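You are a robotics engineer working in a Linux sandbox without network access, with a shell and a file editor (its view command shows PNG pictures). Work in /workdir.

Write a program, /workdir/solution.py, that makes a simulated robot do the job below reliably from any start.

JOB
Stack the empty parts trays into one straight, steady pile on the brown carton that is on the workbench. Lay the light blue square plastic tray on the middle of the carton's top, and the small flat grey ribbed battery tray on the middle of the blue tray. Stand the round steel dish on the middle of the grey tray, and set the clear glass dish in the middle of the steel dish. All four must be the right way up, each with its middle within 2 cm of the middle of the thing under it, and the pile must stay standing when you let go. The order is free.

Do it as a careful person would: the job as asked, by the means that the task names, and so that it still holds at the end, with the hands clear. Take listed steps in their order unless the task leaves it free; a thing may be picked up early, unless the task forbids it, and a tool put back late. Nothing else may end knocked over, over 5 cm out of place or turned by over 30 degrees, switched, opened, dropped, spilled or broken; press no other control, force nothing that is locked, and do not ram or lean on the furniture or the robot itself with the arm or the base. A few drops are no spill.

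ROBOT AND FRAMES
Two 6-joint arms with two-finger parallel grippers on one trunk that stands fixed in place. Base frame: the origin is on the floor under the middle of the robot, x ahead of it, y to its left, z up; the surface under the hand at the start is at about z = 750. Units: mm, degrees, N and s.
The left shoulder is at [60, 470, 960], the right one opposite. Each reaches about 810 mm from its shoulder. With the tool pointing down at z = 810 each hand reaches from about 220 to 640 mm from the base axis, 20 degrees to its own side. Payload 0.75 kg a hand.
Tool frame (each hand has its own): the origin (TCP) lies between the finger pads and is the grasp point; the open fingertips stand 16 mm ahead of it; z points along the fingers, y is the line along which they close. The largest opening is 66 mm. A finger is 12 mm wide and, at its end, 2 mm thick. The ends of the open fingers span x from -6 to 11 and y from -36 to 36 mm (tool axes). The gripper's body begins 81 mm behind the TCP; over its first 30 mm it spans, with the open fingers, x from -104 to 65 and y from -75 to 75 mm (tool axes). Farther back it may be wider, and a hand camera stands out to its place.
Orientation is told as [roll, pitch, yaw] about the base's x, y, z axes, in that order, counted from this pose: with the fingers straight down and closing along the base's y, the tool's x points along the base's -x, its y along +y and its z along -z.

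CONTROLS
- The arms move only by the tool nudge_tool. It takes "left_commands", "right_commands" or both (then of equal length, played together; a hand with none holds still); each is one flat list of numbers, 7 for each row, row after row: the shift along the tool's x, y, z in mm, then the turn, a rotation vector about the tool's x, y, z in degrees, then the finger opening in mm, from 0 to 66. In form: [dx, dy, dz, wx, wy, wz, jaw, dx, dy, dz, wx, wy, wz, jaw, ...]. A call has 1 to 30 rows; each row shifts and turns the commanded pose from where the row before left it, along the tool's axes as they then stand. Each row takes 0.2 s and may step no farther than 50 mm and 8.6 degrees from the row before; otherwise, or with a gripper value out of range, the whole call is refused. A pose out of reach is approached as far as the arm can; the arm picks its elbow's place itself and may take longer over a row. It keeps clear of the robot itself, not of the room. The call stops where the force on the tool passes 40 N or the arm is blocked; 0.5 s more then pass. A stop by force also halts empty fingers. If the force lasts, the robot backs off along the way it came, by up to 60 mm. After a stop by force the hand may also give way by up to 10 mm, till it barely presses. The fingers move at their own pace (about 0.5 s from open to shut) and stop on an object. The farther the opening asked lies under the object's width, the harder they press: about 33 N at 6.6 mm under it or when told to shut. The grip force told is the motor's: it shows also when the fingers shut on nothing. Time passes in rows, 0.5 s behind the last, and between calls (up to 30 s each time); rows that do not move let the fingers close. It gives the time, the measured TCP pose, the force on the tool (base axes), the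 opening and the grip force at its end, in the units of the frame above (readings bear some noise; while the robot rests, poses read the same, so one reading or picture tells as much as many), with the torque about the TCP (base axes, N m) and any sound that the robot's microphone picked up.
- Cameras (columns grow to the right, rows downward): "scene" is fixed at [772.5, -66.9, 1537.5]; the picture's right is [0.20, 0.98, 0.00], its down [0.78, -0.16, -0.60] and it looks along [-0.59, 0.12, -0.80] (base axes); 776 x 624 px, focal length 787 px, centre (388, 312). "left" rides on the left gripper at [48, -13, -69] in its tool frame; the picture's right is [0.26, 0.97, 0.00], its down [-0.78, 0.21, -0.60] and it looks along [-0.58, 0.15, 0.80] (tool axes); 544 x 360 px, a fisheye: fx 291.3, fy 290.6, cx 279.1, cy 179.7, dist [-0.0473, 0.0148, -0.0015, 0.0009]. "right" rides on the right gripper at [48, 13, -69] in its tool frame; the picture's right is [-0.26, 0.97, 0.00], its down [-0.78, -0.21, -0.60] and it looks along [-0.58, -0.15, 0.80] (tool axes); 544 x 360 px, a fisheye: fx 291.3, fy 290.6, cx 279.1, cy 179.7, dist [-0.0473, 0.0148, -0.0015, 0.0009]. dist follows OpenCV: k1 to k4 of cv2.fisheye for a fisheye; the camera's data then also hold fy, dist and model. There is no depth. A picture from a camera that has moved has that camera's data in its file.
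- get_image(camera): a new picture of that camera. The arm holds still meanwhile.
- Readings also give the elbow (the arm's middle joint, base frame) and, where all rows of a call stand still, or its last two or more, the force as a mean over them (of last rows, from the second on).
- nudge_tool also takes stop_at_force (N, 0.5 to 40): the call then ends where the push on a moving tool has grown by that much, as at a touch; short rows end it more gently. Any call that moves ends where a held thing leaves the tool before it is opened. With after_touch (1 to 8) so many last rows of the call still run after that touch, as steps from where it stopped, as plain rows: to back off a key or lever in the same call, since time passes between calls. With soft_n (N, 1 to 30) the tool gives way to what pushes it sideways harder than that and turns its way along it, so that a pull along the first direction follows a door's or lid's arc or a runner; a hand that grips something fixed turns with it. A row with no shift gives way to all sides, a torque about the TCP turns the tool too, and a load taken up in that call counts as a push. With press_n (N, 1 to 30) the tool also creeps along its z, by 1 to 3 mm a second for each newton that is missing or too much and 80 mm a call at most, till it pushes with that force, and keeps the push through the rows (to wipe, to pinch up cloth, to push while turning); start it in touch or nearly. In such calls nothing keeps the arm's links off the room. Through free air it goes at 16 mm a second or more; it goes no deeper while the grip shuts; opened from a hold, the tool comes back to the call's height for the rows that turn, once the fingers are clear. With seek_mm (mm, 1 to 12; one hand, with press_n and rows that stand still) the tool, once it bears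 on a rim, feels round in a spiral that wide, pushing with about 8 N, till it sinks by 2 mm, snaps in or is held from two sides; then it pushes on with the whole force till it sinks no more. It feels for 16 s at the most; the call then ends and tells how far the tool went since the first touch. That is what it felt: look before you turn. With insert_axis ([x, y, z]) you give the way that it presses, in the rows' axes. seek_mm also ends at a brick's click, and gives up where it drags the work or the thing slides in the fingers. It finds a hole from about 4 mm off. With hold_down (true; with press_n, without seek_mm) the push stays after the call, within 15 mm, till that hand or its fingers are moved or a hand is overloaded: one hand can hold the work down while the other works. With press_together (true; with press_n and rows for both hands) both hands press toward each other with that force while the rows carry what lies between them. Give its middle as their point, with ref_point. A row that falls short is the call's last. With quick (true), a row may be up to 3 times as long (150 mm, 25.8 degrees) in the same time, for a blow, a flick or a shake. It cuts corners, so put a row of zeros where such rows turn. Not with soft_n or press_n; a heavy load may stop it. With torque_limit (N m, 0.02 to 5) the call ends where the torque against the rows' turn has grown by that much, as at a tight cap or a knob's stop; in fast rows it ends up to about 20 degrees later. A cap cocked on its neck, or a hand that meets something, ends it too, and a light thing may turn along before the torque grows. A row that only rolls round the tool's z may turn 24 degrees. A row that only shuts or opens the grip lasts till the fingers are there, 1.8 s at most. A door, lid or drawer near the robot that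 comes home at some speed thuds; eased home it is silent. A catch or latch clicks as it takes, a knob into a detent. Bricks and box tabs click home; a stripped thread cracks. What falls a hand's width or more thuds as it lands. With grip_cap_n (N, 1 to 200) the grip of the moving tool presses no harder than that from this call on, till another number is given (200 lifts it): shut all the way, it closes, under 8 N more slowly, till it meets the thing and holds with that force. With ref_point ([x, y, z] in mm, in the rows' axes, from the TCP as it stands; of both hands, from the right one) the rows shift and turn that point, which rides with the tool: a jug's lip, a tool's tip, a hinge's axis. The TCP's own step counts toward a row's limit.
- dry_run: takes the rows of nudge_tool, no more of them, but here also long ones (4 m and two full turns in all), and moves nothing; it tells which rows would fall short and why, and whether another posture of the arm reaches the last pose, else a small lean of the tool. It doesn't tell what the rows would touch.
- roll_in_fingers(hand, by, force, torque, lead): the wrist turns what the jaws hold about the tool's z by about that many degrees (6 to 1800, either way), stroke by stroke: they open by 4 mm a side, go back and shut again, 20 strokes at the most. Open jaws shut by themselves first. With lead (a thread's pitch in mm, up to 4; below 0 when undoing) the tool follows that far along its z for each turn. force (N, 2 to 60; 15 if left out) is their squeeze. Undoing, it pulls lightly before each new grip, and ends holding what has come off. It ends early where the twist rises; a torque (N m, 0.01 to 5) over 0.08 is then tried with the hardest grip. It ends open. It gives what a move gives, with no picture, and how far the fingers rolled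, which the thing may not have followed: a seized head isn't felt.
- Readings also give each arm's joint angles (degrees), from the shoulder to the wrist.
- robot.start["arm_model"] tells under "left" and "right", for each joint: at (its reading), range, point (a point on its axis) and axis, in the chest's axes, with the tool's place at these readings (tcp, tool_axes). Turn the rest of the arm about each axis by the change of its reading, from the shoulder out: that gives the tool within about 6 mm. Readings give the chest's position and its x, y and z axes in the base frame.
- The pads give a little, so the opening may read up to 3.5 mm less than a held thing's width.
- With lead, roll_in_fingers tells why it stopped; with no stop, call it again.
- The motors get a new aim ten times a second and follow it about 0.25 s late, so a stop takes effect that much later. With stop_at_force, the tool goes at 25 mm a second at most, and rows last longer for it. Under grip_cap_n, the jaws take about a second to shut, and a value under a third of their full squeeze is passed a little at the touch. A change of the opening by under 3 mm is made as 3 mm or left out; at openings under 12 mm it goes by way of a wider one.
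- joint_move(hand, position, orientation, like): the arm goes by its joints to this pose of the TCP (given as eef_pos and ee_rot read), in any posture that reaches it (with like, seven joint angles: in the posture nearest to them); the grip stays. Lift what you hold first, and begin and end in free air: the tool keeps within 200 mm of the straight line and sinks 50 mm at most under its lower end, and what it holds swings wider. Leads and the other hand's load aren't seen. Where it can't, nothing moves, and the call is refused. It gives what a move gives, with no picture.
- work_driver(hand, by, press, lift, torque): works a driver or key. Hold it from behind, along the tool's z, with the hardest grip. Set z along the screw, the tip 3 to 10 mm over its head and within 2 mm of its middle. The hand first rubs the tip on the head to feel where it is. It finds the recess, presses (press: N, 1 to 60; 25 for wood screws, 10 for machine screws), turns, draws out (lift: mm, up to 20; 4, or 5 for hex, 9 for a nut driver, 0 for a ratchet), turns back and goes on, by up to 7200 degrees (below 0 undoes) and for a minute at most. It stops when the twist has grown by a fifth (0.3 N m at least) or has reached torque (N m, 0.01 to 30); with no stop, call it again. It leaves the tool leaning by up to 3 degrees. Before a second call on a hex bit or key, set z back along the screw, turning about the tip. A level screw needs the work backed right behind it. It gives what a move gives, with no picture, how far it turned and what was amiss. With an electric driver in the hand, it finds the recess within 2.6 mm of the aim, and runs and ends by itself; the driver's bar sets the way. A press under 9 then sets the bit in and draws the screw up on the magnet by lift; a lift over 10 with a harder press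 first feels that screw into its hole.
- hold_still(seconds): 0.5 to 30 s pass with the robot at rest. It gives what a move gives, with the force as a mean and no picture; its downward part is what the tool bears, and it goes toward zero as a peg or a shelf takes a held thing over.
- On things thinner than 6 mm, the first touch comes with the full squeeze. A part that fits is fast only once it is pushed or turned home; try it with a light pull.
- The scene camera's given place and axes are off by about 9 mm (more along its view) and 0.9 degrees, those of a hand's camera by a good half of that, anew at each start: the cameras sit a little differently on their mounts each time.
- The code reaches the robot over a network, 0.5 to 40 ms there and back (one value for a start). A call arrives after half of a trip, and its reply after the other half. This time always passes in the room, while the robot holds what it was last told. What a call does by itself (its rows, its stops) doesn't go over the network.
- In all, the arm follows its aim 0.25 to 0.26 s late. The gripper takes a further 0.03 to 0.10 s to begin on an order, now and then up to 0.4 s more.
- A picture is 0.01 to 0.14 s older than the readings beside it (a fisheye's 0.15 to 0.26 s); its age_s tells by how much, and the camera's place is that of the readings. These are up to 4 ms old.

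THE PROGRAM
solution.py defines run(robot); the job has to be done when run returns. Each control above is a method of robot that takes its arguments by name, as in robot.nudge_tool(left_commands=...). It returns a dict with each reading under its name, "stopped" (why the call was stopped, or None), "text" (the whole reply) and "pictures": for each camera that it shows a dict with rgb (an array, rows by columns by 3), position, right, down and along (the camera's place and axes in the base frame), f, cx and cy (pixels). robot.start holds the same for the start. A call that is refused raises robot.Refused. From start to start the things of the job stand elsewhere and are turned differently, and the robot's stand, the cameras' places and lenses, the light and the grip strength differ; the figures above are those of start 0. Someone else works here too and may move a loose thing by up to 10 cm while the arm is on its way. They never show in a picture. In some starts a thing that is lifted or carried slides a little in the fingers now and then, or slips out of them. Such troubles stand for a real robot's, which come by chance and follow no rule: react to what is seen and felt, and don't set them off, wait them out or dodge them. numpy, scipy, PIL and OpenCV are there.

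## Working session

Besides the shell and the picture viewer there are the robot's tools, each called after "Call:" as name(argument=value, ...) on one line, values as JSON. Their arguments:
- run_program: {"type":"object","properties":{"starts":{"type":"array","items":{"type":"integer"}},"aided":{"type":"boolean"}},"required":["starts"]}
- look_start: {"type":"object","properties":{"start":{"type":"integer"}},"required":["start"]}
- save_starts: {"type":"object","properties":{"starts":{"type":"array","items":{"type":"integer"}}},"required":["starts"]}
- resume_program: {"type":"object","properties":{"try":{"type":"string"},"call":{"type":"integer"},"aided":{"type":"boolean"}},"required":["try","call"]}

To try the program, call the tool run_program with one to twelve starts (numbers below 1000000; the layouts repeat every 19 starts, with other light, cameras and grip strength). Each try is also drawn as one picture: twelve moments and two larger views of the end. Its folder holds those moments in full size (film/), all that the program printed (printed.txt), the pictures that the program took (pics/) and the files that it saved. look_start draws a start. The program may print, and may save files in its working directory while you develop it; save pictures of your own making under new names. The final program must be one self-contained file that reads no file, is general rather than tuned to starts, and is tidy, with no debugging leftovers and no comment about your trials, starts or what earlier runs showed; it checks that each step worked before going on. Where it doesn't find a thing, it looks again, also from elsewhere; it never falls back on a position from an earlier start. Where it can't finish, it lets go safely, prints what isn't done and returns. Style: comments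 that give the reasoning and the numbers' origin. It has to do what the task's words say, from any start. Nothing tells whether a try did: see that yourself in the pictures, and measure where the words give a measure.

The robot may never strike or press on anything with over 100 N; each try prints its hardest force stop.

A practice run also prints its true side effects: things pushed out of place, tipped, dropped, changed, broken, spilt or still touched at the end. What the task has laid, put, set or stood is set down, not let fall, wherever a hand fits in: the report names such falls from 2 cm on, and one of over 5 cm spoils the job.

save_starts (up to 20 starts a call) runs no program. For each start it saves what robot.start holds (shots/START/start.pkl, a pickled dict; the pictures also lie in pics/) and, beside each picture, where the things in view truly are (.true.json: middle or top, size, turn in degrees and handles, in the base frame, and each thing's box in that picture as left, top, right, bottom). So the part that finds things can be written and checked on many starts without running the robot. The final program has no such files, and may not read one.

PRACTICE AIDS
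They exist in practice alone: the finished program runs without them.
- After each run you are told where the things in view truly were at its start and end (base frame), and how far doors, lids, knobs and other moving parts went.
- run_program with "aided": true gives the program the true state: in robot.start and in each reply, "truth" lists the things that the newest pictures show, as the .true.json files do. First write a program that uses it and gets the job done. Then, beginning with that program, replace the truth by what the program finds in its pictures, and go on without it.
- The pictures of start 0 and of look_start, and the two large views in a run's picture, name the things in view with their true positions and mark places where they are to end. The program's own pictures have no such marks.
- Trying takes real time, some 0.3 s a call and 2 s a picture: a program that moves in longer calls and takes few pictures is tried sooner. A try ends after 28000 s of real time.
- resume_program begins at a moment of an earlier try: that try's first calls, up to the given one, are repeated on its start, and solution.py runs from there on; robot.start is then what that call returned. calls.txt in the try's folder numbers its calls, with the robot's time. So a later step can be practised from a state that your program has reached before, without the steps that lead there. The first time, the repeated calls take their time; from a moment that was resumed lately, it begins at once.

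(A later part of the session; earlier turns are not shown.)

```bash
cd /workdir && sed -n 262,332p src/60_job.py; cat src/20_things.py
```

```text
    # Planning.

    def seat_goals(self, thing):
        """The thing's seats with their costs. The blue tray's yaw fixes that of the grey one, so it also bears the
        cost of bringing that; and it had best lie square with the carton, as every sixth seat does."""
        goals = seats(thing, self.where[thing.under])
        if thing is not BLUE or GREY not in self.where:
            return [(goal, 0) for goal in goals]
        onward = [best_plan(self.either, GREY, self.where[GREY], [(seat, 0) for seat in seats(GREY, goal)], self.where)
                  for goal in goals[:12]]   # the other twelve look the same
        return [(goal, min(onward[i % 12].cost, 9) + 1.5 * (i % 6 > 0)) for i, goal in enumerate(goals)]

    def free_spots(self, thing, near):
        """Places on the bench with room for the thing and a finger, nearest first."""
        view = self.scene()
        spots = [np.array([x, y, BENCH]) for x in range(250, 560, 20) for y in range(-400, 401, 20)]
        taken = []
        for spot in sorted(spots, key=lambda spot: np.linalg.norm(spot[:2] - near)):
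            if (all(np.linalg.norm(spot - other) > 50 for other in taken)
                    and all(other.gap(at.raised(BENCH - at.p[2]), [spot])[0] > thing.radius + 25
                            for other, at in self.where.items() if other is not thing)
                    and is_bare(view, spot, thing.radius + 15)):
                taken.append(spot)
                yield spot

    def plan(self, thing, arms):
        """Straight to the pile, unless that takes both a stretched arm and a steep lean (together a cost of 6.5).

        Then it may be better to go by way of a free spot in front of the robot, where either arm can take over.
        """
        start, goals = self.where[thing], self.seat_goals(thing)
        direct = best_plan(arms, thing, start, goals, self.where, self.failed)
        if direct.cost - min(extra for _, extra in goals) < 6.5:
            return direct
        stops = []
        for spot in itertools.islice(self.free_spots(thing, (330, 0)), 4):
            for yaw in range(0, 180, 180 if thing.round else 30):
                onward = best_plan(self.either, thing, level(*spot, yaw), goals, self.where).cost
                if onward < direct.cost - 2:
                    stops += [(level(*spot, yaw + more), onward) for more in range(0, 360, 30 if thing.round else 180)]
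        detour = best_plan(arms, thing, start, stops, self.where, self.failed)
        return detour if detour.cost < direct.cost + 2 else direct

    # Taking and holding.

    def pick(self, thing, grasp):
        """Steers the fingertips by sight to 5 mm over the wall, goes down astride it, pinches it and lifts."""
        arm, grip = grasp.arm, grasp.grip
        ground = PILE if self.where[thing].p[2] > ON_PILE else UNKNOWN if thing in self.astray else WOOD
        # If a try at this very place has failed before, the thing has not been moved; it only shows poorly here.
        least = Thing.sure if any(self.where[thing].beside(place) < 10 for place in self.in_vain) else thing.sure
        self.in_vain.append(self.where[thing])     # till it has worked

        def above(gap):
            pose = self.where[thing]
            return (pose @ grasp.tool).moved(pose.R @ grasp.way_out * (grip.depth + gap))

        self.travel(arm, above(18), grip.opening)
        for gap in (18, 5, 5, 5):
            if gap < 18:
                arm.move(above(gap), speed=40, within=1.5)
            view, pose = arm.look(), self.where[thing]
            tilt = 3 if thing in self.astray else 0.5 if thing is GLASS else 1.5
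            found = track(view, thing, believe(pose, (7, 7, 3, tilt, tilt, 3)), ground, around(pose, 8))
            if found.score < least or spread(found.weight) > 3 or found.pose.beside(pose) > 22:
                raise Trouble(f'the {thing} is no longer under the hand')
            self.settle(arm, view, thing, found, pose.p[2])
            if gap == 5 and arm.tool.beside(above(gap)) < 3:
                break
        if np.abs(arm.tool.minus(above(5))).max() > 9:      # mm or degrees; the open fingers have about that much room
            raise Trouble(f'the hand does not get over the {thing}')
# ---------------------------------------------------------------------------------------------------------------------
# The things. Each has its frame in the middle of its underside; the sizes are measured on the things.

# An edge is a table of points: x, y, z, the edge's direction, and how it looks. Edges run anticlockwise, so that
# "inside" is on their left. The looks: any contrast; bluer inside than the wood or cardboard outside; less blue
# inside; darker inside; a thin dark line; a thin light line.
ANY, BLUER, GREYER, DARKER, DARK_LINE, LIGHT_LINE = range(6)
# The ground against which a thing is seen. Cardboard counts as wood; behind a held thing there may be anything.
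WOOD, PILE, UNKNOWN = range(3)


def segment(a, b, look=ANY, step=3):
    a, b = np.array(a, float), np.array(b, float)
    length = np.linalg.norm(b - a)
    n = max(2, round(length / step))
    points = a + (b - a) * ((np.arange(n) + 1) / (n + 1))[:, None]
    return np.column_stack([points, np.tile((b - a) / length, (n, 1)), np.full(n, look)])


def circle(radius, z, look=ANY, n=90):
    a = np.arange(n) * 2 * np.pi / n
    c, s, one = np.cos(a), np.sin(a), np.ones(n)
    return np.column_stack([radius * c, radius * s, z * one, -s, c, 0 * one, look * one])


def corners(hx, hy):
    return [(hx, -hy), (hx, hy), (-hx, hy), (-hx, -hy)]


def rectangle(hx, hy, z, look=ANY, step=3):
    c = corners(hx, hy)
    return np.vstack([segment((*c[i - 1], z), (*c[i], z), look, step) for i in range(4)])


def box_edges(eye, half, heights, look):
    """A box's outline as seen from eye, and the top edges inside it; heights are those of its x and its y sides."""
    c = corners(*half)
    facing = [eye[0] > half[0], eye[1] > half[1], eye[0] < -half[0], eye[1] < -half[1]]
    z = [0 if facing[i] else heights[i % 2] for i in range(4)]
    outline = [segment((*c[i], z[i]), (*c[(i + 1) % 4], z[i]), look) for i in range(4)]
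    outline += [segment((*c[i], z[i - 1]), (*c[i], z[i]), look) for i in range(4) if abs(z[i] - z[i - 1]) > 10]
    creases = [segment((*c[i], heights[i % 2]), (*c[(i + 1) % 4], heights[i % 2])) for i in range(4) if facing[i]]
    return outline, creases


Grip = namedtuple('Grip', [
    'walls',    # where it can be pinched: the direction of each wall, and its distance from the middle
    'backs',    # how far along the wall, toward the camera, the fingers may be set from its middle; best first
    'slope',    # the wall's slope from upright; the hand is rolled by as much, so that the thing hangs level
    'tip',      # height of the fingertips over the thing's underside
    'depth',    # how far they then are below the top of the wall
    'opening',  # of the jaws on the way down: about 10 mm of room on each side of the wall
    'shut',     # the opening asked for: far enough under the width for the full squeeze
    'width',    # the range in which the opening reads when the wall is held; empty jaws read 0
    'release',  # how far the jaws open to let go; little on the trays, which a finger on their floor drags along
])


class Thing:
    """A part of the pile.

    half, height: half its length and width (or its radius), and its height.
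    seat: how far over its underside the next layer comes to rest.
    top: its upper edges, by which it is first spotted.
    edges(eye, ground): the edges that show from eye against that ground.
    blueness: the range of log(blue / red) on it, less that of the wood, wide enough for light and shade.
    blur: how well its edges are defined, in mm.
    sure: the least score that counts as seeing it where it is expected; clean edges allow a higher bar.
    grips: the ways to hold it, best first.
    """
    round = False
    under = None
    blur = 0.5
    sure = 0.48

    def __str__(self):
        return self.name

    @property
    def radius(self):
        return self.half[0] if self.round else np.hypot(*self.half)

    def body(self, pose):
        """Points whose convex hull is the thing."""
        if self.round:
            outline = circle(self.half[0], 0, n=24)[:, :2]
        else:
            outline = [*corners(*self.half), *rectangle(*self.half, 0, step=15)[:, :2]]
        return pose([(x, y, z) for x, y in outline for z in (0, self.height)])

    def gap(self, pose, points):
        """How far each point lies outside the thing, sideways or above."""
        q = pose.inv()(points)
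        side = np.hypot(q[:, 0], q[:, 1]) - self.half[0] if self.round else (np.abs(q[:, :2]) - self.half).max(1)
        return np.maximum(side, q[:, 2] - self.height)


class Carton(Thing):
    name, half, height, seat = 'carton', (55, 75), 50, 50
    top = rectangle(55, 75, 50, step=1.5)
    blueness = (-0.7, 0.02)

    def edges(self, eye, ground):
        outline, creases = box_edges(eye, self.half, (50, 50), ANY)
        return np.vstack(outline + creases)


class BlueTray(Thing):
    """Its wall is 4 mm thick and stands only 5.5 mm over its floor, so the inner finger goes right down to that."""
    name, half, height, seat = 'blue tray', (52, 45), 14, 8.5
    top = np.vstack([rectangle(52, 45, 14, step=1.5), rectangle(48, 41, 14, step=1.5)])
    blueness = (0.2, 1.2)
    sure = 0.62
    grips = [Grip(walls=[(0, 43), (90, 50), (180, 43), (270, 50)], backs=[0], slope=0, tip=10.5, depth=5,
                  opening=22, shut=0, width=(1.2, 6), release=10)]

    def edges(self, eye, ground):
        outline, _ = box_edges(eye, (51.8, 44.8), (13.8, 13.8), BLUER)
        return np.vstack(outline + [rectangle(48, 41, 13.8, DARKER, 5)])


class GreyTray(Thing):
    """A 3 mm plate with five ribs. It is held across the inner three, which keeps the fingers within its outline
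    and so clear of the blue tray's wall. Where that leaves the hand no room, or is too far, two ribs will do."""
    name, half, height, seat = 'grey tray', (32, 42), 8, 8
    ribs = -41, -20.5, 0, 20.5, 41
    top = np.vstack([segment((-32, y, 8), (32, y, 8), step=1.5) for y in ribs]
                    + [segment((x, -42, 8), (x, 42, 8), step=1) for x in (-32, 32)])
    blueness = (0.12, 0.9)
    sure = 0.58
    grips = [Grip(walls=list(itertools.product((0, 180), middles)), backs=[15, -15], slope=0, tip=5, depth=5,
                  opening=width + 17, shut=width - 13, width=(width - 5, width + 2), release=6)
             for width, middles in ((43, [0]), (22.5, [-10.25, 10.25]), (22.5, [-30.75, 30.75]))]

    def edges(self, eye, ground):
        outline, _ = box_edges(eye, self.half, (3, 8), {WOOD: BLUER, PILE: GREYER, UNKNOWN: ANY}[ground])
        if ground == PILE:
            # The blue tray's walls and shadows run alongside, so only colour and the ribs' lit tops are to go by.
            ribs = [segment((-32, y, 8), (32, y, 8), LIGHT_LINE, 6) for y in self.ribs]
            return np.vstack(outline + ribs)
        # A rib is 2 mm thick, and it is its near edge that shows.
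        ribs = [y + np.sign(eye[1] - y) for y in self.ribs[1:-1]]
        return np.vstack(outline + [segment((-32, y, 8), (32, y, 8), step=6) for y in ribs])


class SteelDish(Thing):
    """Its wall flares, and the glass dish comes to rest on that wall, not on the bottom."""
    name, half, height, seat, round = 'steel dish', (45, 45), 25, 14.5, True
    top = circle(44.5, 25, n=180)
    blueness = (0.07, 1.2)
    grips = [Grip(walls=[(angle, 42.5) for angle in range(0, 360, 15)], backs=[0], slope=18.5, tip=10, depth=15,
                  opening=26, shut=0, width=(0.25, 5), release=20)]

    def edges(self, eye, ground):
        return circle(45, 25, BLUER if ground == WOOD else ANY)


class GlassDish(Thing):
    """Only its rim shows, as a dark line. It is held high, so that the outer finger stays over the steel rim."""
    name, half, height, seat, round = 'glass dish', (42, 42), 32, None, True
    top = circle(41, 32, n=180)
    blueness = (-0.3, 0.28)
    blur = 1
    grips = [Grip(walls=[(angle, 40.5) for angle in range(0, 360, 15)], backs=[0], slope=2, tip=19, depth=13,
                  opening=26, shut=0, width=(1, 5.2), release=19)]

    def edges(self, eye, ground):
        return circle(40.5, 32, DARK_LINE)


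class Reel(Thing):
    """The blue tray may lie on it; afterwards it is in the hands' way."""
    name, half, height, round = 'wire reel', (36, 36), 40, True


ORDER = CARTON, BLUE, GREY, STEEL, GLASS = Carton(), BlueTray(), GreyTray(), SteelDish(), GlassDish()
BLUE.under, GREY.under, STEEL.under, GLASS.under = ORDER[:-1]
REEL = Reel()
```

```bash
cd /workdir && cat /tmp/s.py; python3 /tmp/s.py 046_start325 3 57 61 65 73 76 79 81 85 87 94 96 99; ls runs/046_start325/pics | grep png | sed -n 30,110p | tr '\n' ' '
```

```text
import cv2,numpy as np,sys
d=sys.argv[1]; ims=[]
for n in sys.argv[3:]:
    import glob
    f=glob.glob(f'runs/{d}/pics/{n}_*.png')[0]
    im=cv2.imread(f); im=cv2.resize(im,(int(im.shape[1]*360/im.shape[0]),360)); im=cv2.copyMakeBorder(im,0,0,0,544-im.shape[1],0); cv2.putText(im,n,(3,14),0,.5,(0,255,0)); ims.append(im)
c=int(sys.argv[2])
while len(ims)%c: ims.append(ims[0]*0)
cv2.imwrite('/tmp/m.png',np.vstack([np.hstack(ims[i:i+c]) for i in range(0,len(ims),c)]))
106_right.png 109_right.png 110_scene.png 113_left.png 116_left.png 118_left.png 121_left.png 123_scene.png 125_right.png 128_right.png 130_right.png 133_right.png 135_right.png 138_right.png 139_scene.png 142_left.png 144_left.png 148_left.png 152_left.png 155_scene.png 157_right.png 159_right.png 162_right.png 164_right.png 167_left.png 170_left.png 172_left.png 174_left.png 177_left.png 179_left.png 182_right.png 185_right.png 188_left.png 190_left.png 193_left.png 194_scene.png 196_left.png 198_left.png 200_left.png 203_scene.png 205_right.png 207_right.png 209_right.png 212_right.png 215_left.png 217_left.png 220_left.png 222_left.png 224_left.png 226_left.png 230_right.png 232_right.png 235_left.png 239_right.png 241_right.png 244_left.png 246_left.png 247_scene.png 249_left.png 251_left.png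 253_left.png 255_left.png 257_left.png 260_left.png 262_scene.png 264_right.png 266_right.png 268_right.png 270_right.png 274_left.png 276_left.png 279_left.png 283_left.png 285_left.png 288_left.png 291_right.png 293_right.png 296_left.png 300_right.png 302_right.png 305_left.png Traceback (most recent call last):
  File "/tmp/s.py", line 5, in <module>
    f=glob.glob(f'runs/{d}/pics/{n}_*.png')[0]
      ~~~~~~~~~~~~~~~~~~~~~~~~~~~~~~~~~~~~~^^^
IndexError: list index out of range
```

View /tmp/m.png

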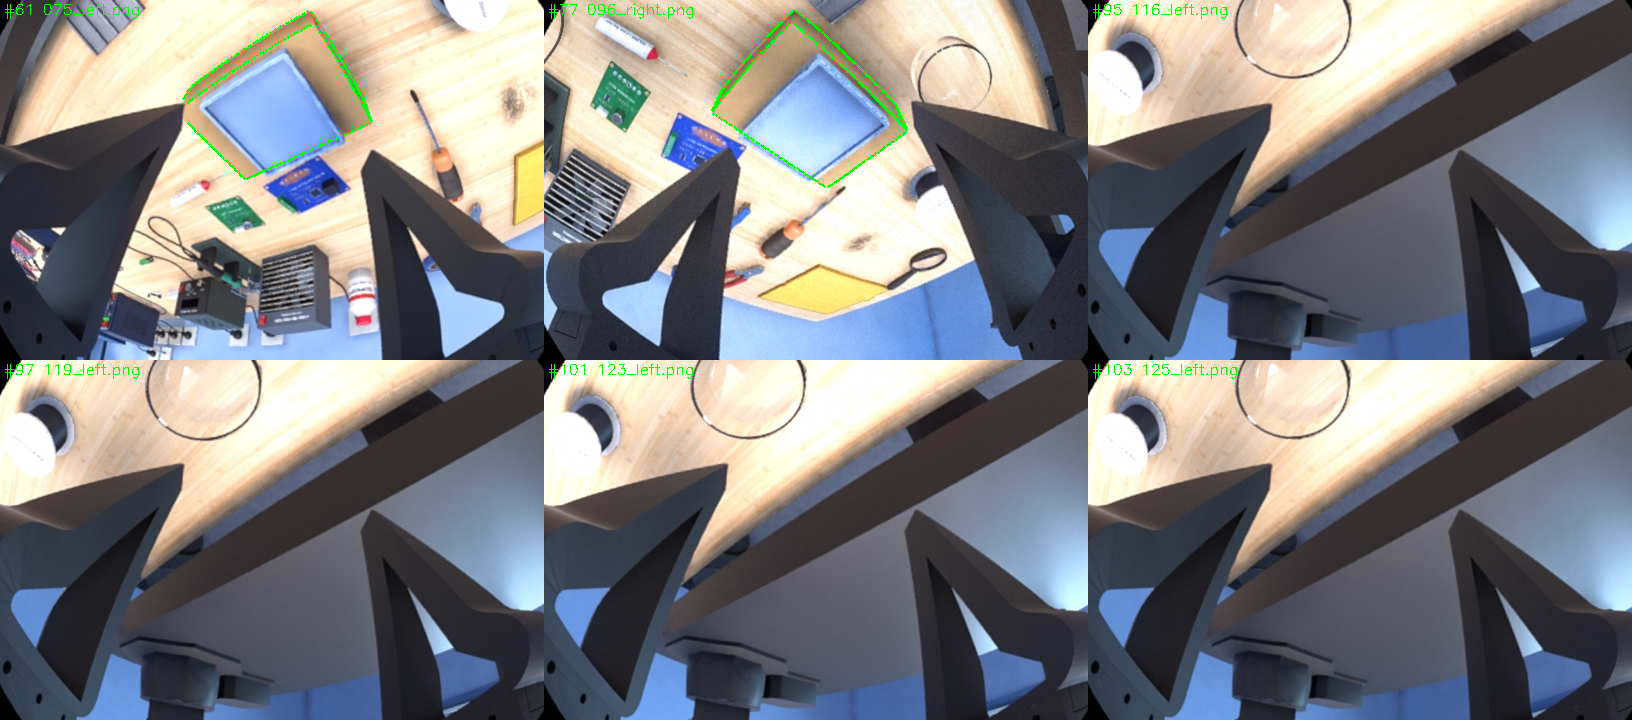

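```bash
cd /workdir && cat src/40_arm.py; cat src/30_vision.py
```

```text
# ---------------------------------------------------------------------------------------------------------------------
# An arm

# Corners of one finger in the tool frame with the jaws shut, as measured in the hand camera's picture, and of the
# gripper's body and camera as the robot's description gives them.
TIP_NEAR, TIP_FAR, TIP_BACK = (8.5, 0, 15.3), (-1.4, 0, 15.3), (8.5, 1.7, 15.3)
BACK_EDGE, FAR_EDGE = (14.3, 14.8, -14), (-15.4, 3.9, -24)
FINGER_WEDGE = [TIP_NEAR, TIP_FAR, TIP_BACK, BACK_EDGE, FAR_EDGE, (18, 25, -34), (16, 2, -34), (-28, 6, -60)]
FINGER_ROOT = [(x, y, z) for x, z in ((22, -31), (29, -40), (28, -56), (0, -60)) for y in (1, 14, 27)]
HAND_BODY = ([(x, y, -81) for x in (-35, 35) for y in (-75, -40, 0, 40, 75)]
             + [(x, y, -81) for x in (-104, 65) for y in (-30, 30)] + [(48, 0, -60), (40, 0, -140)])

# Shoulder to wrist with the elbow still bent by 40 degrees. On a straighter arm the joints' friction alone reads as
# the 40 N that stop a move.
REACH = 578


def on_finger(points, opening, side):
    return (np.array(points, float) + [0, opening / 2, 0]) * [1, side, 1]


class Arm:
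    """Keeps three things apart: the commanded pose, the joints as they are read (q), and the tool as it truly is."""

    JOINTS = [0, 1, 3, 4, 5, 6]     # of the seven that are told, the third never moves
    # Aim minus reading at which each joint comes to rest after a move to smaller, and to larger, angles: friction,
    # and at the shoulder the arm's weight. These are measured means; each arm refines them as it moves.
    LAG = np.array([[-0.2, -1.8, -0.4, 0.05, -0.35, -0.3], [0.1, 0.65, 0.5, 0.35, 0.2, 0.1]])

    def __init__(self, robot, side):
        self.robot, self.side = robot, side
        self.sign = 1 if side == 'left' else -1
        model = robot.start['arm_model'][side]
        chest = Pose(np.transpose(robot.start['chest axes']), robot.start['chest position'])
        self.home = np.array(model['at'])[self.JOINTS]
        self.points = chest(np.array(model['point'])[self.JOINTS])
        self.axes = np.array(model['axis'])[self.JOINTS] @ chest.R.T
        self.axes /= np.linalg.norm(self.axes, axis=1, keepdims=True)
        self.home_tool = chest @ Pose(Rotation.from_matrix(np.transpose(model['tool_axes'])).as_matrix(), model['tcp'])
        self.shoulder = self.points[1]
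        self.links = np.linalg.norm(np.diff([*self.points[[1, 2, 4]], self.home_tool.p], axis=0), axis=1)
        self.lag = self.LAG.copy()
        # True minus read angles: some degrees, most of it in the wrist, yet only about 6 mm at the fingertips.
        self.bias = np.zeros(6)
        J = self.forward(self.home)[1]
        self.bias_cov = np.linalg.inv(np.diag(np.array([1.5, 1.5, 1.5, 3, 2, 3.5]) ** -2) + J[:3].T @ J[:3] / 6 ** 2)
        self.read(robot.start)
        self.command = self.forward(self.q)[0]
        self.jaw = 66
        self.mount = self.find_mount(robot.start['pictures'][side])
        self.wood = np.zeros(3)
        self.wood = self.view(robot.start['pictures'][side]).bench_tint()

    def forward(self, q):
        """The tool's pose at these joint angles, and its Jacobian."""
        so_far, points, axes = Pose(np.eye(3), np.zeros(3)), [], []
        for point, axis, angle in zip(self.points, self.axes, q - self.home):
            points.append(so_far(point))
            axes.append(so_far.R @ axis)
            R = turn(axis * angle)
            so_far = so_far @ Pose(R, point - R @ point)
        tool = so_far @ self.home_tool
        return tool, np.hstack([np.radians(np.cross(axes, tool.p - points)), axes]).T

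    def inverse(self, pose, q):
        """The joint angles for the pose, in the posture of q."""
        for _ in range(40):
            tool, J = self.forward(q)
            error = pose.minus(tool)
            if np.abs(error).max() < 0.01:
                break
            step = np.linalg.solve(J.T @ J + 0.01 * np.eye(6), J.T @ error)
            q = q + step * min(1, 15 / np.abs(step).max())
        return q

    def wrist(self, tool):
        """The wrist's centre as seen from the shoulder."""
        return tool.p - self.links[2] * tool.R[:, 2] - self.shoulder

    def azimuth(self, point):
        return np.degrees(np.arctan2(*(point - self.shoulder)[1::-1]))

    def posture(self, tool):
        """Distance from shoulder to wrist, and the forearm's roll, the wrist's bend and the hand's spin."""
        wrist = self.wrist(tool)
        distance = np.linalg.norm(wrist)
        upper, fore, _ = self.links
        droop = np.arccos(np.clip((fore ** 2 + distance ** 2 - upper ** 2) / (2 * fore * distance), -1, 1))
        forearm = Rotation.from_euler('ZY', [np.arctan2(wrist[1], wrist[0]), droop - np.arcsin(wrist[2] / distance)])
        hand = Rotation.from_matrix(tool.R[:, ::-1] * [1, 1, -1])
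        return (distance, *(forearm.inv() * hand).as_euler('XYX', degrees=True))

    def within_reach(self, tool, reach):
        wrist = self.wrist(tool)
        return tool.moved(wrist * min(0, reach / np.linalg.norm(wrist) - 1))

    def read(self, reply):
        # The angles are told to a tenth of a degree, a millimetre at the tool, so they are refined from its pose.
        R = Rotation.from_euler('xyz', reply[self.side + '_ee_rot'], degrees=True).as_matrix() @ DOWN
        joints = np.array(reply[self.side + '_joint angles'])[self.JOINTS]
        self.q = self.inverse(Pose(R, reply[self.side + '_eef_pos']), joints)
        self.opening = reply[self.side + '_width']

    @property
    def tool(self):
        return self.forward(self.q + self.bias)[0]

    def send(self, pose, jaw=None, speed=120, rest=1):
        """Takes the commanded pose straight to pose, in rows of 0.2 s and at most 6 degrees, then rests some rows."""
        self.jaw = self.jaw if jaw is None else jaw
        shift, spin = pose.p - self.command.p, turn_of(self.command.R.T @ pose.R)
        n = int(max(1, np.ceil(np.linalg.norm(shift) / (0.2 * speed)), np.ceil(np.linalg.norm(spin) / 6)))
        rows = [[*(self.command.R @ turn(spin * i / n)).T @ shift / n, *spin / n, self.jaw] for i in range(n)]
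        rows += [[0] * 6 + [self.jaw]] * rest
        for i in range(0, len(rows), 30):
            flat = [float(v) for row in rows[i:i + 30] for v in row]
            reply = self.robot.nudge_tool(**{self.side + '_commands': flat})
            self.read(reply)
            if reply['stopped']:
                self.command = self.forward(self.q)[0]
                raise Trouble(f"the {self.side} arm's move ended early ({reply['stopped']})")
        self.command = pose

    def move(self, pose, jaw=None, speed=120, within=None, touching=False):
        """Brings the true tool to pose, correcting up to four times if it has to come within some mm of it.

        Each joint is aimed beyond its goal by its lag for the way it has to go. If it fell short, its aim is moved
        on by what is missing; if it is nearly there (about 0.5 mm at the tool), it is left alone. A move that may
        end in a touch says nothing about the lag, and its push is kept.
        """
        pose = self.within_reach(pose, REACH + 10)
        goal = self.inverse(pose, self.q + self.bias) - self.bias
        aim, joints, way = self.inverse(self.command, self.q), np.arange(6), np.full(6, -1)
        for _ in range(5 if within else 1):
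            start, error, before = self.q, goal - self.q, way
            way = (error > 0).astype(int)
            fresh = np.where(way == before, aim + error, goal + self.lag[way, joints])
            aim = np.where(np.abs(error) > [0.04, 0.05, 0.08, 0.15, 0.15, 0.3], fresh, aim)
            self.send(self.forward(aim)[0], jaw, speed)
            if not touching:
                # Only joints that really ran are learnt from. The bounds keep an unforeseen touch from being
                # taken for friction, and the aim from winding up against it.
                lag = np.clip(aim - self.q, self.LAG[way, joints] - 0.9, self.LAG[way, joints] + 0.9)
                self.lag[way, joints] += 0.5 * (lag - self.lag[way, joints]) * (np.abs(self.q - start) > 0.8)
                aim = self.q + np.clip(aim - self.q, self.LAG[0] - 1.3, self.LAG[1] + 1.3)
                self.command = self.forward(aim)[0]
            if within and np.linalg.norm(self.tool.p - pose.p) < within:
                break

    def set_jaw(self, jaw):
        """Waits a second, since the fingers may begin 0.5 s late and need 0.5 s."""
        self.send(self.command, jaw, rest=4)

    def relax(self):
        """Takes the spring load out of the joints by commanding the very pose that they have."""
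        self.send(self.forward(self.q)[0], speed=40)

    def unwind(self):
        """Turns the last joint to the middle of its range of 175 degrees either way."""
        self.send(self.forward(self.inverse(self.command, self.q) * [1, 1, 1, 1, 1, 0])[0])

    def view(self, picture):
        tool = self.tool
        fingers = [tool(on_finger(part, self.opening, s)) for part in (FINGER_WEDGE, FINGER_ROOT) for s in (1, -1)]
        return View(picture, tool @ self.mount, self.wood).without(*fingers)

    def look(self):
        return self.view(self.robot.get_image(camera=self.side)['pictures'][self.side])

    def find_mount(self, picture):
        """The camera's true pose in the tool frame, from where the open fingers show in its picture.

        The told place is off by about 5 mm along each axis, so the fits begin out to three times that.
        """
        lines = (TIP_BACK, BACK_EDGE), (TIP_NEAR, TIP_FAR), (TIP_FAR, FAR_EDGE)
        edges = np.vstack([segment(*on_finger(line, self.opening, s), step=1.5) for line in lines for s in (1, -1)])
        told = self.tool.inv() @ camera_of(picture)
        view, belief = View(picture, told), believe(level(0, 0, 0), (9, 9, 9, 0.4, 0.4, 0.4))
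        fits = [fit(view, lambda eye: edges, 0.3, belief, level(*start), (24, 12, 6, 3, 2))
                for start in itertools.product((-15, -5, 5, 15), repeat=3)]
        return max(fits, key=lambda found: found.score).pose.inv() @ told

    def learn_level(self, view, found, z, yaw=None):
        """Corrects the bias by a thing that is known to stand level at height z (and turned by yaw, if given).

        This is a Kalman step; a measurement that is far off is trusted less. Returns the thing's corrected pose.
        """
        tool, J = self.forward(self.q + self.bias)
        n = 3 if yaw is None else 4
        H = np.vstack([J[2] + np.radians(np.cross(J[3:].T, found.pose.p - tool.p))[:, 2], J[3:]])[:n]
        error = level(*found.pose.p[:2], z, found.pose.yaw if yaw is None else yaw).minus(found.pose)[2:2 + n]
        cov = self.bias_cov + 0.15 ** 2 * np.eye(6)     # the bias drifts with posture and load
        noise = (np.linalg.inv(found.weight)[2:, 2:] + np.diag([1.5, 0.5, 0.5, 1.5]) ** 2)[:n, :n]
        noise *= max(1, error @ np.linalg.solve(H @ cov @ H.T + noise, error) / 12)
        gain = cov @ H.T @ np.linalg.inv(H @ cov @ H.T + noise)
        self.bias = self.bias + gain @ error
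        self.bias_cov = cov - gain @ H @ cov
        view.camera = self.tool @ self.mount
        pose = self.tool @ tool.inv() @ found.pose
        return level(*pose.p[:2], z, pose.yaw)


# ---------------------------------------------------------------------------------------------------------------------
# Vision

WORKSPACE = np.array([[150, -560], [690, 560]])     # least and greatest x, y at which a hand can take something
COMPASS = np.array([[1, 0], [-1, 0], [0, 1], [0, -1]])

# Where a thing may be: the height of its underside, the range of x and y, the ground, and whether it may lie askew.
Place = namedtuple('Place', 'z region ground askew', defaults=(WORKSPACE, WOOD, False))


def camera_of(picture):
    axes = np.column_stack([picture['right'], picture['down'], picture['along']])
    return Pose(Rotation.from_matrix(axes).as_matrix(), picture['position'])


def tints(colours):
    """Lightness, blueness and greenness as logarithms, so that exposure and colour cast only add to them."""
    r, g, b = np.moveaxis(np.log(colours), -1, 0)
    return np.stack([(r + g + b) / 3, b - r, g - (r + b) / 2], -1)


class View:
    """A picture with its camera's pose, the tints of the wood in that camera, and a mask of what is hidden."""

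    def __init__(self, picture, camera, wood=(0, 0, 0)):
        # The offset and the blur keep the grain of dark pixels out of the logarithms.
        self.rgb = cv2.GaussianBlur(picture['rgb'].astype(np.float32) + 16, (0, 0), 0.7)
        self.camera = camera
        self.f = np.array([picture['f'], picture.get('fy', picture['f'])])
        self.c = np.array([picture['cx'], picture['cy']])
        self.dist = picture['dist'] if picture.get('model') == 'fisheye' else None
        self.hidden = np.zeros(self.rgb.shape[:2], np.uint8)
        self.wood = wood

    def project(self, points):
        q = (points - self.camera.p) @ self.camera.R
        if self.dist is None:
            return self.c + self.f * q[..., :2] / np.maximum(q[..., 2:], 1)
        r = np.hypot(q[..., :1], q[..., 1:2]) + 1e-9
        a = np.arctan2(r, q[..., 2:])
        return self.c + self.f * q[..., :2] / r * a * np.polyval([*self.dist[::-1], 1], a * a)

    def colours(self, px):
        px = px.astype(np.float32)
        return cv2.remap(self.rgb, px[..., 0], px[..., 1], cv2.INTER_LINEAR, borderMode=cv2.BORDER_REPLICATE)

    def free(self, px):
        """Which of the pixels lie in the picture and are not hidden."""
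        h, w = self.hidden.shape
        ij = np.round(px).astype(int)
        inner = np.clip(ij, 3, [w - 4, h - 4])
        return (ij == inner).all(-1) & (self.hidden[inner[..., 1], inner[..., 0]] == 0)

    def tints_at(self, points):
        px = self.project(points)
        return tints(self.colours(px[None])[0])[self.free(px)]

    def without(self, *bodies):
        """A copy in which whatever lies behind these convex point sets, or within 3 pixels of them, is hidden."""
        view = copy.copy(self)
        view.hidden = self.hidden.copy()
        for points in bodies:
            hull = cv2.convexHull(np.clip(self.project(points), -3000, 3000).astype(np.int32))
            cv2.fillConvexPoly(view.hidden, hull, 1)
            cv2.polylines(view.hidden, [hull], True, 1, 7)
        return view

    def bench_tint(self):
        """Most of the bench is bare, so the median of all but its dark parts is the wood."""
        seen = self.tints_at(np.array([(x, y, BENCH) for x in range(250, 650, 8) for y in range(-450, 450, 8)]))
        return np.median(seen[seen[:, 0] >= np.median(seen[:, 0]) - 0.3], axis=0)


def edge_peaks(view, px, normal, look, reach):
    """Looks up to reach pixels along each normal for edges of the right look; returns their offsets and strengths."""
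    # Half-pixel steps. Each place is judged against what lies 3.5 pixels (7 steps) to either side of it.
    k = np.arange(-reach - 4, reach + 4.1, 0.5)
    at = px[:, None] + k[None, :, None] * normal[:, None]
    profile = view.colours(at)
    slope = ((profile[:, 2:] - profile[:, :-2]) / cv2.blur(profile, (21, 1))[:, 1:-1])[:, 6:-6]
    bluer = slope[..., 2] - slope[..., 0]
    light, blue, _ = np.moveaxis(tints(profile), -1, 0)
    brown_outside = np.clip((0.5 + view.wood[1] - blue[:, :-14]) / 0.2, 0, 1)
    left, right = light[:, :-14], light[:, 14:]
    ridge, lopsided = light[:, 7:-7] - (left + right) / 2, np.abs(left - right) / 4
    # The factors make a plain edge of each look about equally strong.
    response = np.choose(look.astype(int)[:, None], [
        np.sqrt((slope ** 2).mean(2) + bluer ** 2), 1.5 * bluer * brown_outside, -3 * bluer, -slope.mean(2),
        0.5 * (-ridge - lopsided), ridge - lopsided])
    a, b, c = response[:, :-2], response[:, 1:-1], response[:, 2:]
    peak = (b > a) & (b >= c) & (b > 0) & view.free(at[:, 8:-8])
    where = k[8:-8] + 0.25 * (a - c) / np.minimum(a - 2 * b + c, -1e-6) * peak
    # A change of 6 % a pixel, a little more than the wood's grain has, counts half. The strength levels off at 1,
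    # so that a stark edge nearby does not outvote the faint one that is meant.
    return where, peak * b ** 2 / (b ** 2 + 0.06 ** 2)


# A weight is the inverse of a pose's 6 x 6 covariance. A fit's score is how well the edges in view lie on edges in
# the picture (0 to 1; about 0.8 on the thing itself, seldom over 0.5 on anything else), seen is the share of them
# in view, and surprise is the squared distance from the belief in standard deviations.
Belief = namedtuple('Belief', 'pose weight')
Fit = namedtuple('Fit', 'pose weight score seen surprise')


def believe(pose, sigma, frame=None):
    """A belief with these standard deviations along and about the frame's axes (upright at the pose if left out)."""
    frame = frame or level(*pose.p)
    levers = np.radians(np.cross(frame.R.T, pose.p - frame.p)).T
    G = np.block([[frame.R, levers], [np.zeros((3, 3)), frame.R]]) * sigma
    return Belief(pose, np.linalg.inv(G @ G.T))


def loosened(weight, sigma):
    return np.linalg.inv(np.linalg.inv(weight) + np.diag(sigma) ** 2)


def spread(weight):
    """The standard deviation of the position in its least certain horizontal direction."""
    return np.sqrt(np.linalg.eigvalsh(np.linalg.inv(weight)[:2, :2]).max())


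def fit(view, edges, blur, belief, pose, reaches):
    """Moves pose till the edges lie on those in the picture, searching less far (in pixels) in each round."""
    for reach in reaches:
        model = edges(pose.inv()(view.camera.p))
        free = view.free(view.project(pose(model[:, :3])))
        if free.sum() < 12:
            return Fit(pose, belief.weight, 0, 0, 0)
        points, along, look = pose(model[free, :3]), model[free, 3:6] @ pose.R.T, model[free, 6]
        px = view.project(points)
        normal = (view.project(points + 0.1 * along) - px)[:, ::-1] * [1, -1]
        normal /= np.linalg.norm(normal, axis=1, keepdims=True) + 1e-9
        where, strength = edge_peaks(view, px, normal, look, reach)
        by_shift = np.column_stack([((view.project(points + 0.1 * e) - px) * normal).sum(1) * 10 for e in np.eye(3)])
        J = np.hstack([by_shift, np.radians(np.cross(points - pose.p, by_shift))])
        slack = blur * np.linalg.norm(by_shift, axis=1)
        pull = belief.weight @ belief.pose.minus(pose)
        step = np.zeros(6)
        # Each point is drawn to all the peaks near it, in a narrowing window. Neighbouring points err alike, so a
        # whole outline counts as only 25 measurements; a point without a fair peak counts for little.
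        for part in np.linspace(0.6, 0.35, 8):
            window = np.hypot(part * reach, slack / 2)
            w = strength ** 2 * np.exp(-0.5 * ((where - (J @ step)[:, None]) / window[:, None]) ** 2)
            total = w.sum(1)
            trust = total / (total + 0.15) * 25 / len(model) / ((part * reach) ** 2 / 2 + slack ** 2)
            weight = J.T @ (J * trust[:, None]) + belief.weight
            step = np.linalg.solve(weight, J.T @ (trust * (w * where).sum(1) / (total + 1e-9)) + pull)
        pose = pose.moved(step)
    miss = (where - (J @ step)[:, None]) / np.hypot(0.9, slack / 2)[:, None]
    change = pose.minus(belief.pose)
    return Fit(pose, weight, (strength * np.exp(-0.5 * miss ** 2)).max(1).mean(), free.mean(),
               change @ belief.weight @ change)


def quality(found):
    """The score, lowered where little is in view, since a short piece of an outline fits in many places."""
    return found.score * found.seen ** 0.35


def track(view, thing, belief, ground, starts):
    """The best fit close to a believed pose, with a bias to unsurprising ones; further fits begin at starts."""
    def edges(eye):
        return thing.edges(eye, ground)

    fits = [fit(view, edges, thing.blur, belief, belief.pose, (5, 4, 3))]
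    fits += [fit(view, edges, thing.blur, belief, start, (14, 8, 5, 3, 3)) for start in (belief.pose, *starts)]
    return max(fits, key=lambda found: quality(found) - 0.008 * min(found.surprise, 15))


def around(pose, distance):
    return [pose.moved((*(distance * way), 0)) for way in COMPASS]


def near(pose, distance):
    return pose.p[:2] + np.outer([-1, 1], [distance, distance])


def likely_poses(view, thing, z, region=WORKSPACE, count=6):
    """Where in the region the thing's top edges match best, if it stands level at height z."""
    # The picture is redrawn as seen from above in the plane of those edges, at 1.5 mm a pixel. The match goes by the
    # direction of the edges there (as a doubled angle, which drops their sign), in steps of 3 mm and 5 degrees.
    xs, ys = (np.arange(low - thing.radius, high + thing.radius, 1.5) for low, high in np.transpose(region))
    px = view.project(np.stack(np.broadcast_arrays(xs[:, None], ys[None], z + thing.height), -1))
    gx, gy = np.gradient(tints(view.colours(px))[..., :2] * view.free(px)[..., None], axis=(0, 1))
    inner = cv2.erode(view.free(px).astype(np.uint8), None)
    xx, yy, xy = ((a * b).sum(2) * inner for a, b in ((gx, gx), (gy, gy), (gx, gy)))
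    field = np.dstack([xx - yy, 2 * xy]) / (xx + yy + 0.04 ** 2)[..., None]
    field = cv2.GaussianBlur(field, (0, 0), 1)[::2, ::2].astype(np.float32)
    yaws = np.arange(0, 1 if thing.round else 180, 5)
    half = int(thing.radius / 3) + 2
    match = []
    for yaw in yaws:
        R = turn([0, 0, yaw])
        cells, along = np.round(thing.top[:, :3] @ R[:2].T / 3).astype(int) + half, thing.top[:, 3:6] @ R[:2].T
        template = np.zeros((2 * half + 1, 2 * half + 1, 2), np.float32)
        np.add.at(template, tuple(cells.T), np.c_[along[:, 1] ** 2 - along[:, 0] ** 2, -2 * along.prod(1)])
        match.append(sum(cv2.filter2D(field[..., c], -1, template[..., c], borderType=cv2.BORDER_CONSTANT)
                         for c in (0, 1)))
    match = np.array(match)[:, half:-half, half:-half]
    for _ in range(count):
        a, i, j = np.unravel_index(match.argmax(), match.shape)
        yield level(xs[2 * (i + half)], ys[2 * (j + half)], z, yaws[a])
        match[np.abs(wrap(yaws - yaws[a], 180)) < 30, max(0, i - 4):i + 5, max(0, j - 4):j + 5] = -np.inf


def has_its_colour(view, thing, pose):
    """Tells the thing from circuit boards, tools and cords of a like outline."""
    grid = np.mgrid[-1:1:19j, -1:1:19j].reshape(2, -1).T * thing.half * (0.6 if thing.round else 0.9)
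    inside = view.tints_at(pose(np.c_[grid, np.full(len(grid), thing.height)]))
    if len(inside) < 15:
        return False
    if thing is CARTON:     # a tray that has fallen on it may cover two thirds of its top
        inside = inside[np.argsort(inside[:, 1])[:len(inside) // 3]]
    light, blue, green = np.median(inside, axis=0)
    if thing.round:
        # A magnifying glass is as round as the dishes, but shows the wood within a broad black rim. That rim is
        # darker than the wood around by 0.75 or more; the steel's wall by 0.6 at most, and then the steel is bluer.
        rim, outside = (view.tints_at(pose(np.vstack([circle(r, thing.height)[:, :3] for r in radii])))
                        for radii in ((38, 40, 42, 44), (54, 57, 60)))
        if len(rim) and len(outside):
            rim, outside = np.median(rim, axis=0), np.median(outside, axis=0)
            if rim[0] < outside[0] - 0.6 and blue < outside[1] + 0.35:
                return False
    if light > 5.52 and thing in (BLUE, STEEL):     # over 234 of 255: the colour is washed out
        return True
    return thing.blueness[0] < blue - view.wood[1] < thing.blueness[1] and abs(green - view.wood[2]) < 0.14


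def search(view, thing, place, guesses, load=()):
    """The plausible fits of the thing near these poses; load is what stands on it, as points in its own frame."""
    # Height and tilt are never fixed, because the camera's own pose is off. The glass's faint rim says little on
    # tilt, so where it must stand level it is held to that.
    tilt, steepest = (10, 40) if place.askew else (0.7 if thing is GLASS else 3, 12)

    def attempt(pose, reach):
        for reaches in ((reach, 8, 5), (3, 2)):
            belief = believe(level(*pose.p[:2], place.z, pose.yaw), (12, 12, 8, tilt, tilt, 6))
            rest = view.without(*(pose(body) for body in load))
            found = fit(rest, lambda eye: thing.edges(eye, place.ground), thing.blur, belief, pose, reaches)
            pose = found.pose
        return found

    def plausible(found):
        rest = view.without(*(found.pose(body) for body in load))
        return (found.seen > 0.4 and found.pose.tilt < steepest
                and (place.ground == PILE or has_its_colour(rest, thing, found.pose)))

    if place.askew:
        guesses = guesses + [pose.moved((0, 0, 0, *(20 * way), 0)) for pose in guesses[:3] for way in COMPASS]
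    fits = list(filter(plausible, (attempt(pose, reach) for pose in guesses for reach in (8, 20))))
    if fits:
        # The best one may have caught on a neighbouring edge, so fit again from beside, before and behind it.
        best = max(fits, key=quality).pose
        best = best if place.askew else level(*best.p, best.yaw)
        ray = 0.06 * (best.p - view.camera.p)
        again = best, *around(best, 7), best.moved(ray), best.moved(-ray)
        fits += filter(plausible, (attempt(pose, 10) for pose in again))
    return [found for found in fits if found.score > 0.35]


def is_bare(view, centre, radius):
    """Whether nothing but wood shows in that circle on the bench, shadows aside."""
    points = np.vstack([circle(r, 0, n=int(r * 2))[:, :3] for r in np.arange(3, radius, 3)]) + centre
    seen = view.tints_at(points)
    if len(seen) < 0.8 * len(points):
        return False
    odd = (np.abs(seen[:, 1:] - view.wood[1:]) > [0.22, 0.1]).any(1) | (seen[:, 0] < np.median(seen[:, 0]) - 0.45)
    return odd.mean() < 0.01
```

```bash
cd /workdir && python3 /tmp/s.py 046_start325 3 057 061 065 073 076 079 081 085 087 094 096 099; cat dev/trace.py
```

```text
# ---- development trace ----
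import pickle, time, traceback
RELEASE = False
np.set_printoptions(precision=1, suppress=True, linewidth=200)
_LOG = open('log.txt', 'w'); _S = {'truth': None, 't': 0, 'n': 0, 'k': -1, 'job': None, 'views': []}
_NAME = {BLUE: 'board holder', GREY: 'battery tray', STEEL: 'steel parts dish', GLASS: 'glass dish', CARTON: 'sensor board carton'}
def _log(*a): print('%5.0f #%d' % (_S['t'], _S['n']), *a, file=_LOG, flush=True)
def _true(thing):
    for t in _S['truth'] or []:
        if t['name'] == _NAME.get(thing): return t
def _vs(thing, pose):
    t = _true(thing)
    if not t: return 'at %s y%.0f t%.1f' % (pose.p, pose.yaw, pose.tilt)
    return 'err %s yaw %.0f tilt %.1f/%d' % (pose([0, 0, thing.height / 2]) - t['centre'], 0 if thing.round else wrap(pose.yaw - t['yaw'], 180), pose.tilt, t['tilt'])
class _Spy:
    def __init__(s, r): s.r = r; s.start = r.start; s.Refused = r.Refused
    def __getattr__(s, k):
        f = getattr(s.r, k)
        def g(**kw):
            o = f(**kw); _S['n'] += 1; _S['k'] += k == 'get_image'
            _S['truth'] = o.get('truth', _S['truth']); _S['t'] = o.get('t', _S['t'])
            if k == 'nudge_tool':
                _S['reply'] = o
                if o['stopped']: _log('STOPPED', o['stopped'])
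                side = 'left' if 'left_commands' in kw else 'right'
                if np.linalg.norm(o[side + '_ft_force']) > 33: _log('   force', o[side + '_ft_force'])
            return o
        return g
def _wrap(cls, name, before=None, after=None):
    f = getattr(cls, name)
    def g(self, *a, **k):
        if before: before(self, *a, **k)
        o = f(self, *a, **k)
        if after: after(self, o, *a, **k)
        return o
    setattr(cls, name, g)
_track = track
def track(view, thing, belief, piled, starts):
    o = _track(view, thing, belief, piled, starts); expected = belief.pose
    job = _S['job']; role = 'hold' if job.held and job.held.thing is thing else 'track'
    _log('  ', role + ('*' if len(starts) > 9 else '+' if role == 'hold' and starts else ''), thing, '%.2f %.2f s%.0f' % (o.score, o.seen, o.surprise), o.pose.minus(expected), _vs(thing, o.pose), 'sp%.1f' % np.sqrt(np.linalg.eigvalsh(np.linalg.inv(o.weight)[:2, :2]).max()))
    _S['views'].append((_S['n'], thing.name, (view.camera.R, view.camera.p), (expected.R, expected.p), (o.pose.R, o.pose.p), np.packbits(view.hidden), (piled, view.wood, role), belief.weight, _true(thing), _S['k']))
    return o
def _sight(self, o, view, thing):
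    _log('   sight', thing, ' | '.join('%.2f %.2f z%d %s' % (f.score, f.seen, z, _vs(thing, f.pose)) for f, z in o[:1] + [x for x in o if x[0].pose.beside(o[0][0].pose) > 8][:1]))
    _S['views'].append((_S['n'], thing.name, (view.camera.R, view.camera.p), None, None, np.packbits(view.hidden), view.wood, None, _true(thing), _S['k']))
_wrap(Job, 'sightings', after=_sight)
def _plan(self, p, thing, *a):
    if p.grasp is None: return _log('PLAN', thing, 'NONE')
    g = p.grasp; a, b = g.arm.posture(self.where[thing] @ g.tool), g.arm.posture(p.goal @ g.tool)
    _log('PLAN', thing, g.arm.side, '%.1f' % p.cost, 'g%d' % [x is g.grip for x in thing.grips].index(True), 'lean %.0f' % np.degrees(np.arctan2(abs(g.tool.R[2, 0]), abs(g.tool.R[2, 2]))), np.round(a), np.round(b), 'goal', p.goal.p, '%.0f' % p.goal.yaw)
_wrap(Job, 'plan', after=_plan)
_wrap(Job, 'vantage', after=lambda self, o, goal, poor: _log('vantage', (o @ self.held.pose).p - goal.p))
for _n in ('pick', 'line_up', 'lower', 'let_go', 'inspect_pile', 'find', 'set_aside'):
    _wrap(Job, _n, before=(lambda n: lambda self, *a: _log(n))(_n))
def _state(self, o, *a):
    out = []
    for th in self.pile:
        t = _true(th)
        if t: out.append('%s %s t%d' % (th.name[:5], np.array(t['centre']) - [0, 0, th.height / 2], t['tilt']))
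    _log('PILE', *out)
_wrap(Job, 'inspect_pile', after=_state)
_wrap(Arm, 'set_jaw', after=lambda self, o, jaw: _log('   jaw', jaw, self.opening, _S['reply'][self.side + '_finger_force'], 'bias', self.bias))
def _moved(self, o, pose, jaw=None, speed=120, within=None, touching=False):
    e = self.tool.minus(pose)
    if touching or (within and np.linalg.norm(e[:3]) > 2) or np.linalg.norm(e[:3]) > 9: _log('   move', 'touch' if touching else '', e)
_wrap(Arm, 'move', after=_moved)
def _sent(self, o, *a, **k):
    if _S.get('release'):
        self.robot.get_image(camera=self.side); t = _true(_S['release'][0])
        _log('   release', self.tool.minus(_S['release'][1]), 'w', self.opening, t and (t['centre'], t['tilt']), _S['reply'][self.side + '_ft_force'])
if RELEASE:
    _wrap(Arm, 'send', after=_sent)
    _wrap(Job, 'let_go', before=lambda self, z: _S.update(release=(self.held.thing, self.held.arm.tool)) or _sent(self.held.arm, 0), after=lambda *a: _S.update(release=None))
_print = print
def print(*a, **k):
    if 'file' not in k: _log('PRINT', *a)
    _print(*a, **k)
def run(robot):
    t0 = time.process_time()
    try: _S['job'] = Job(_Spy(robot)); _S['job'].run()
    except Exception: _log(traceback.format_exc()); raise
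    finally: _log('cpu %.0f' % (time.process_time() - t0)); pickle.dump((_S['views'], {k: {a: b for a, b in v.items() if a != 'rgb'} for k, v in robot.start['pictures'].items()}), open('views.pkl', 'wb'))
_JL = open('joints.txt', 'w'); _send = Arm.send
def _sendlog(self, pose, jaw=None, speed=120, rest=1):
    q0 = self.q.copy(); a0 = self.inverse(self.command, self.q); p0 = self.tool.p
    try: _send(self, pose, jaw, speed, rest)
    finally:
        a = self.inverse(pose, self.q)
        _print(_S['n'], self.side, speed, *np.round(np.r_[q0, a0, a, self.q, self.lag.ravel(), self.tool.p - p0], 2), file=_JL, flush=True)
Arm.send = _sendlog
```

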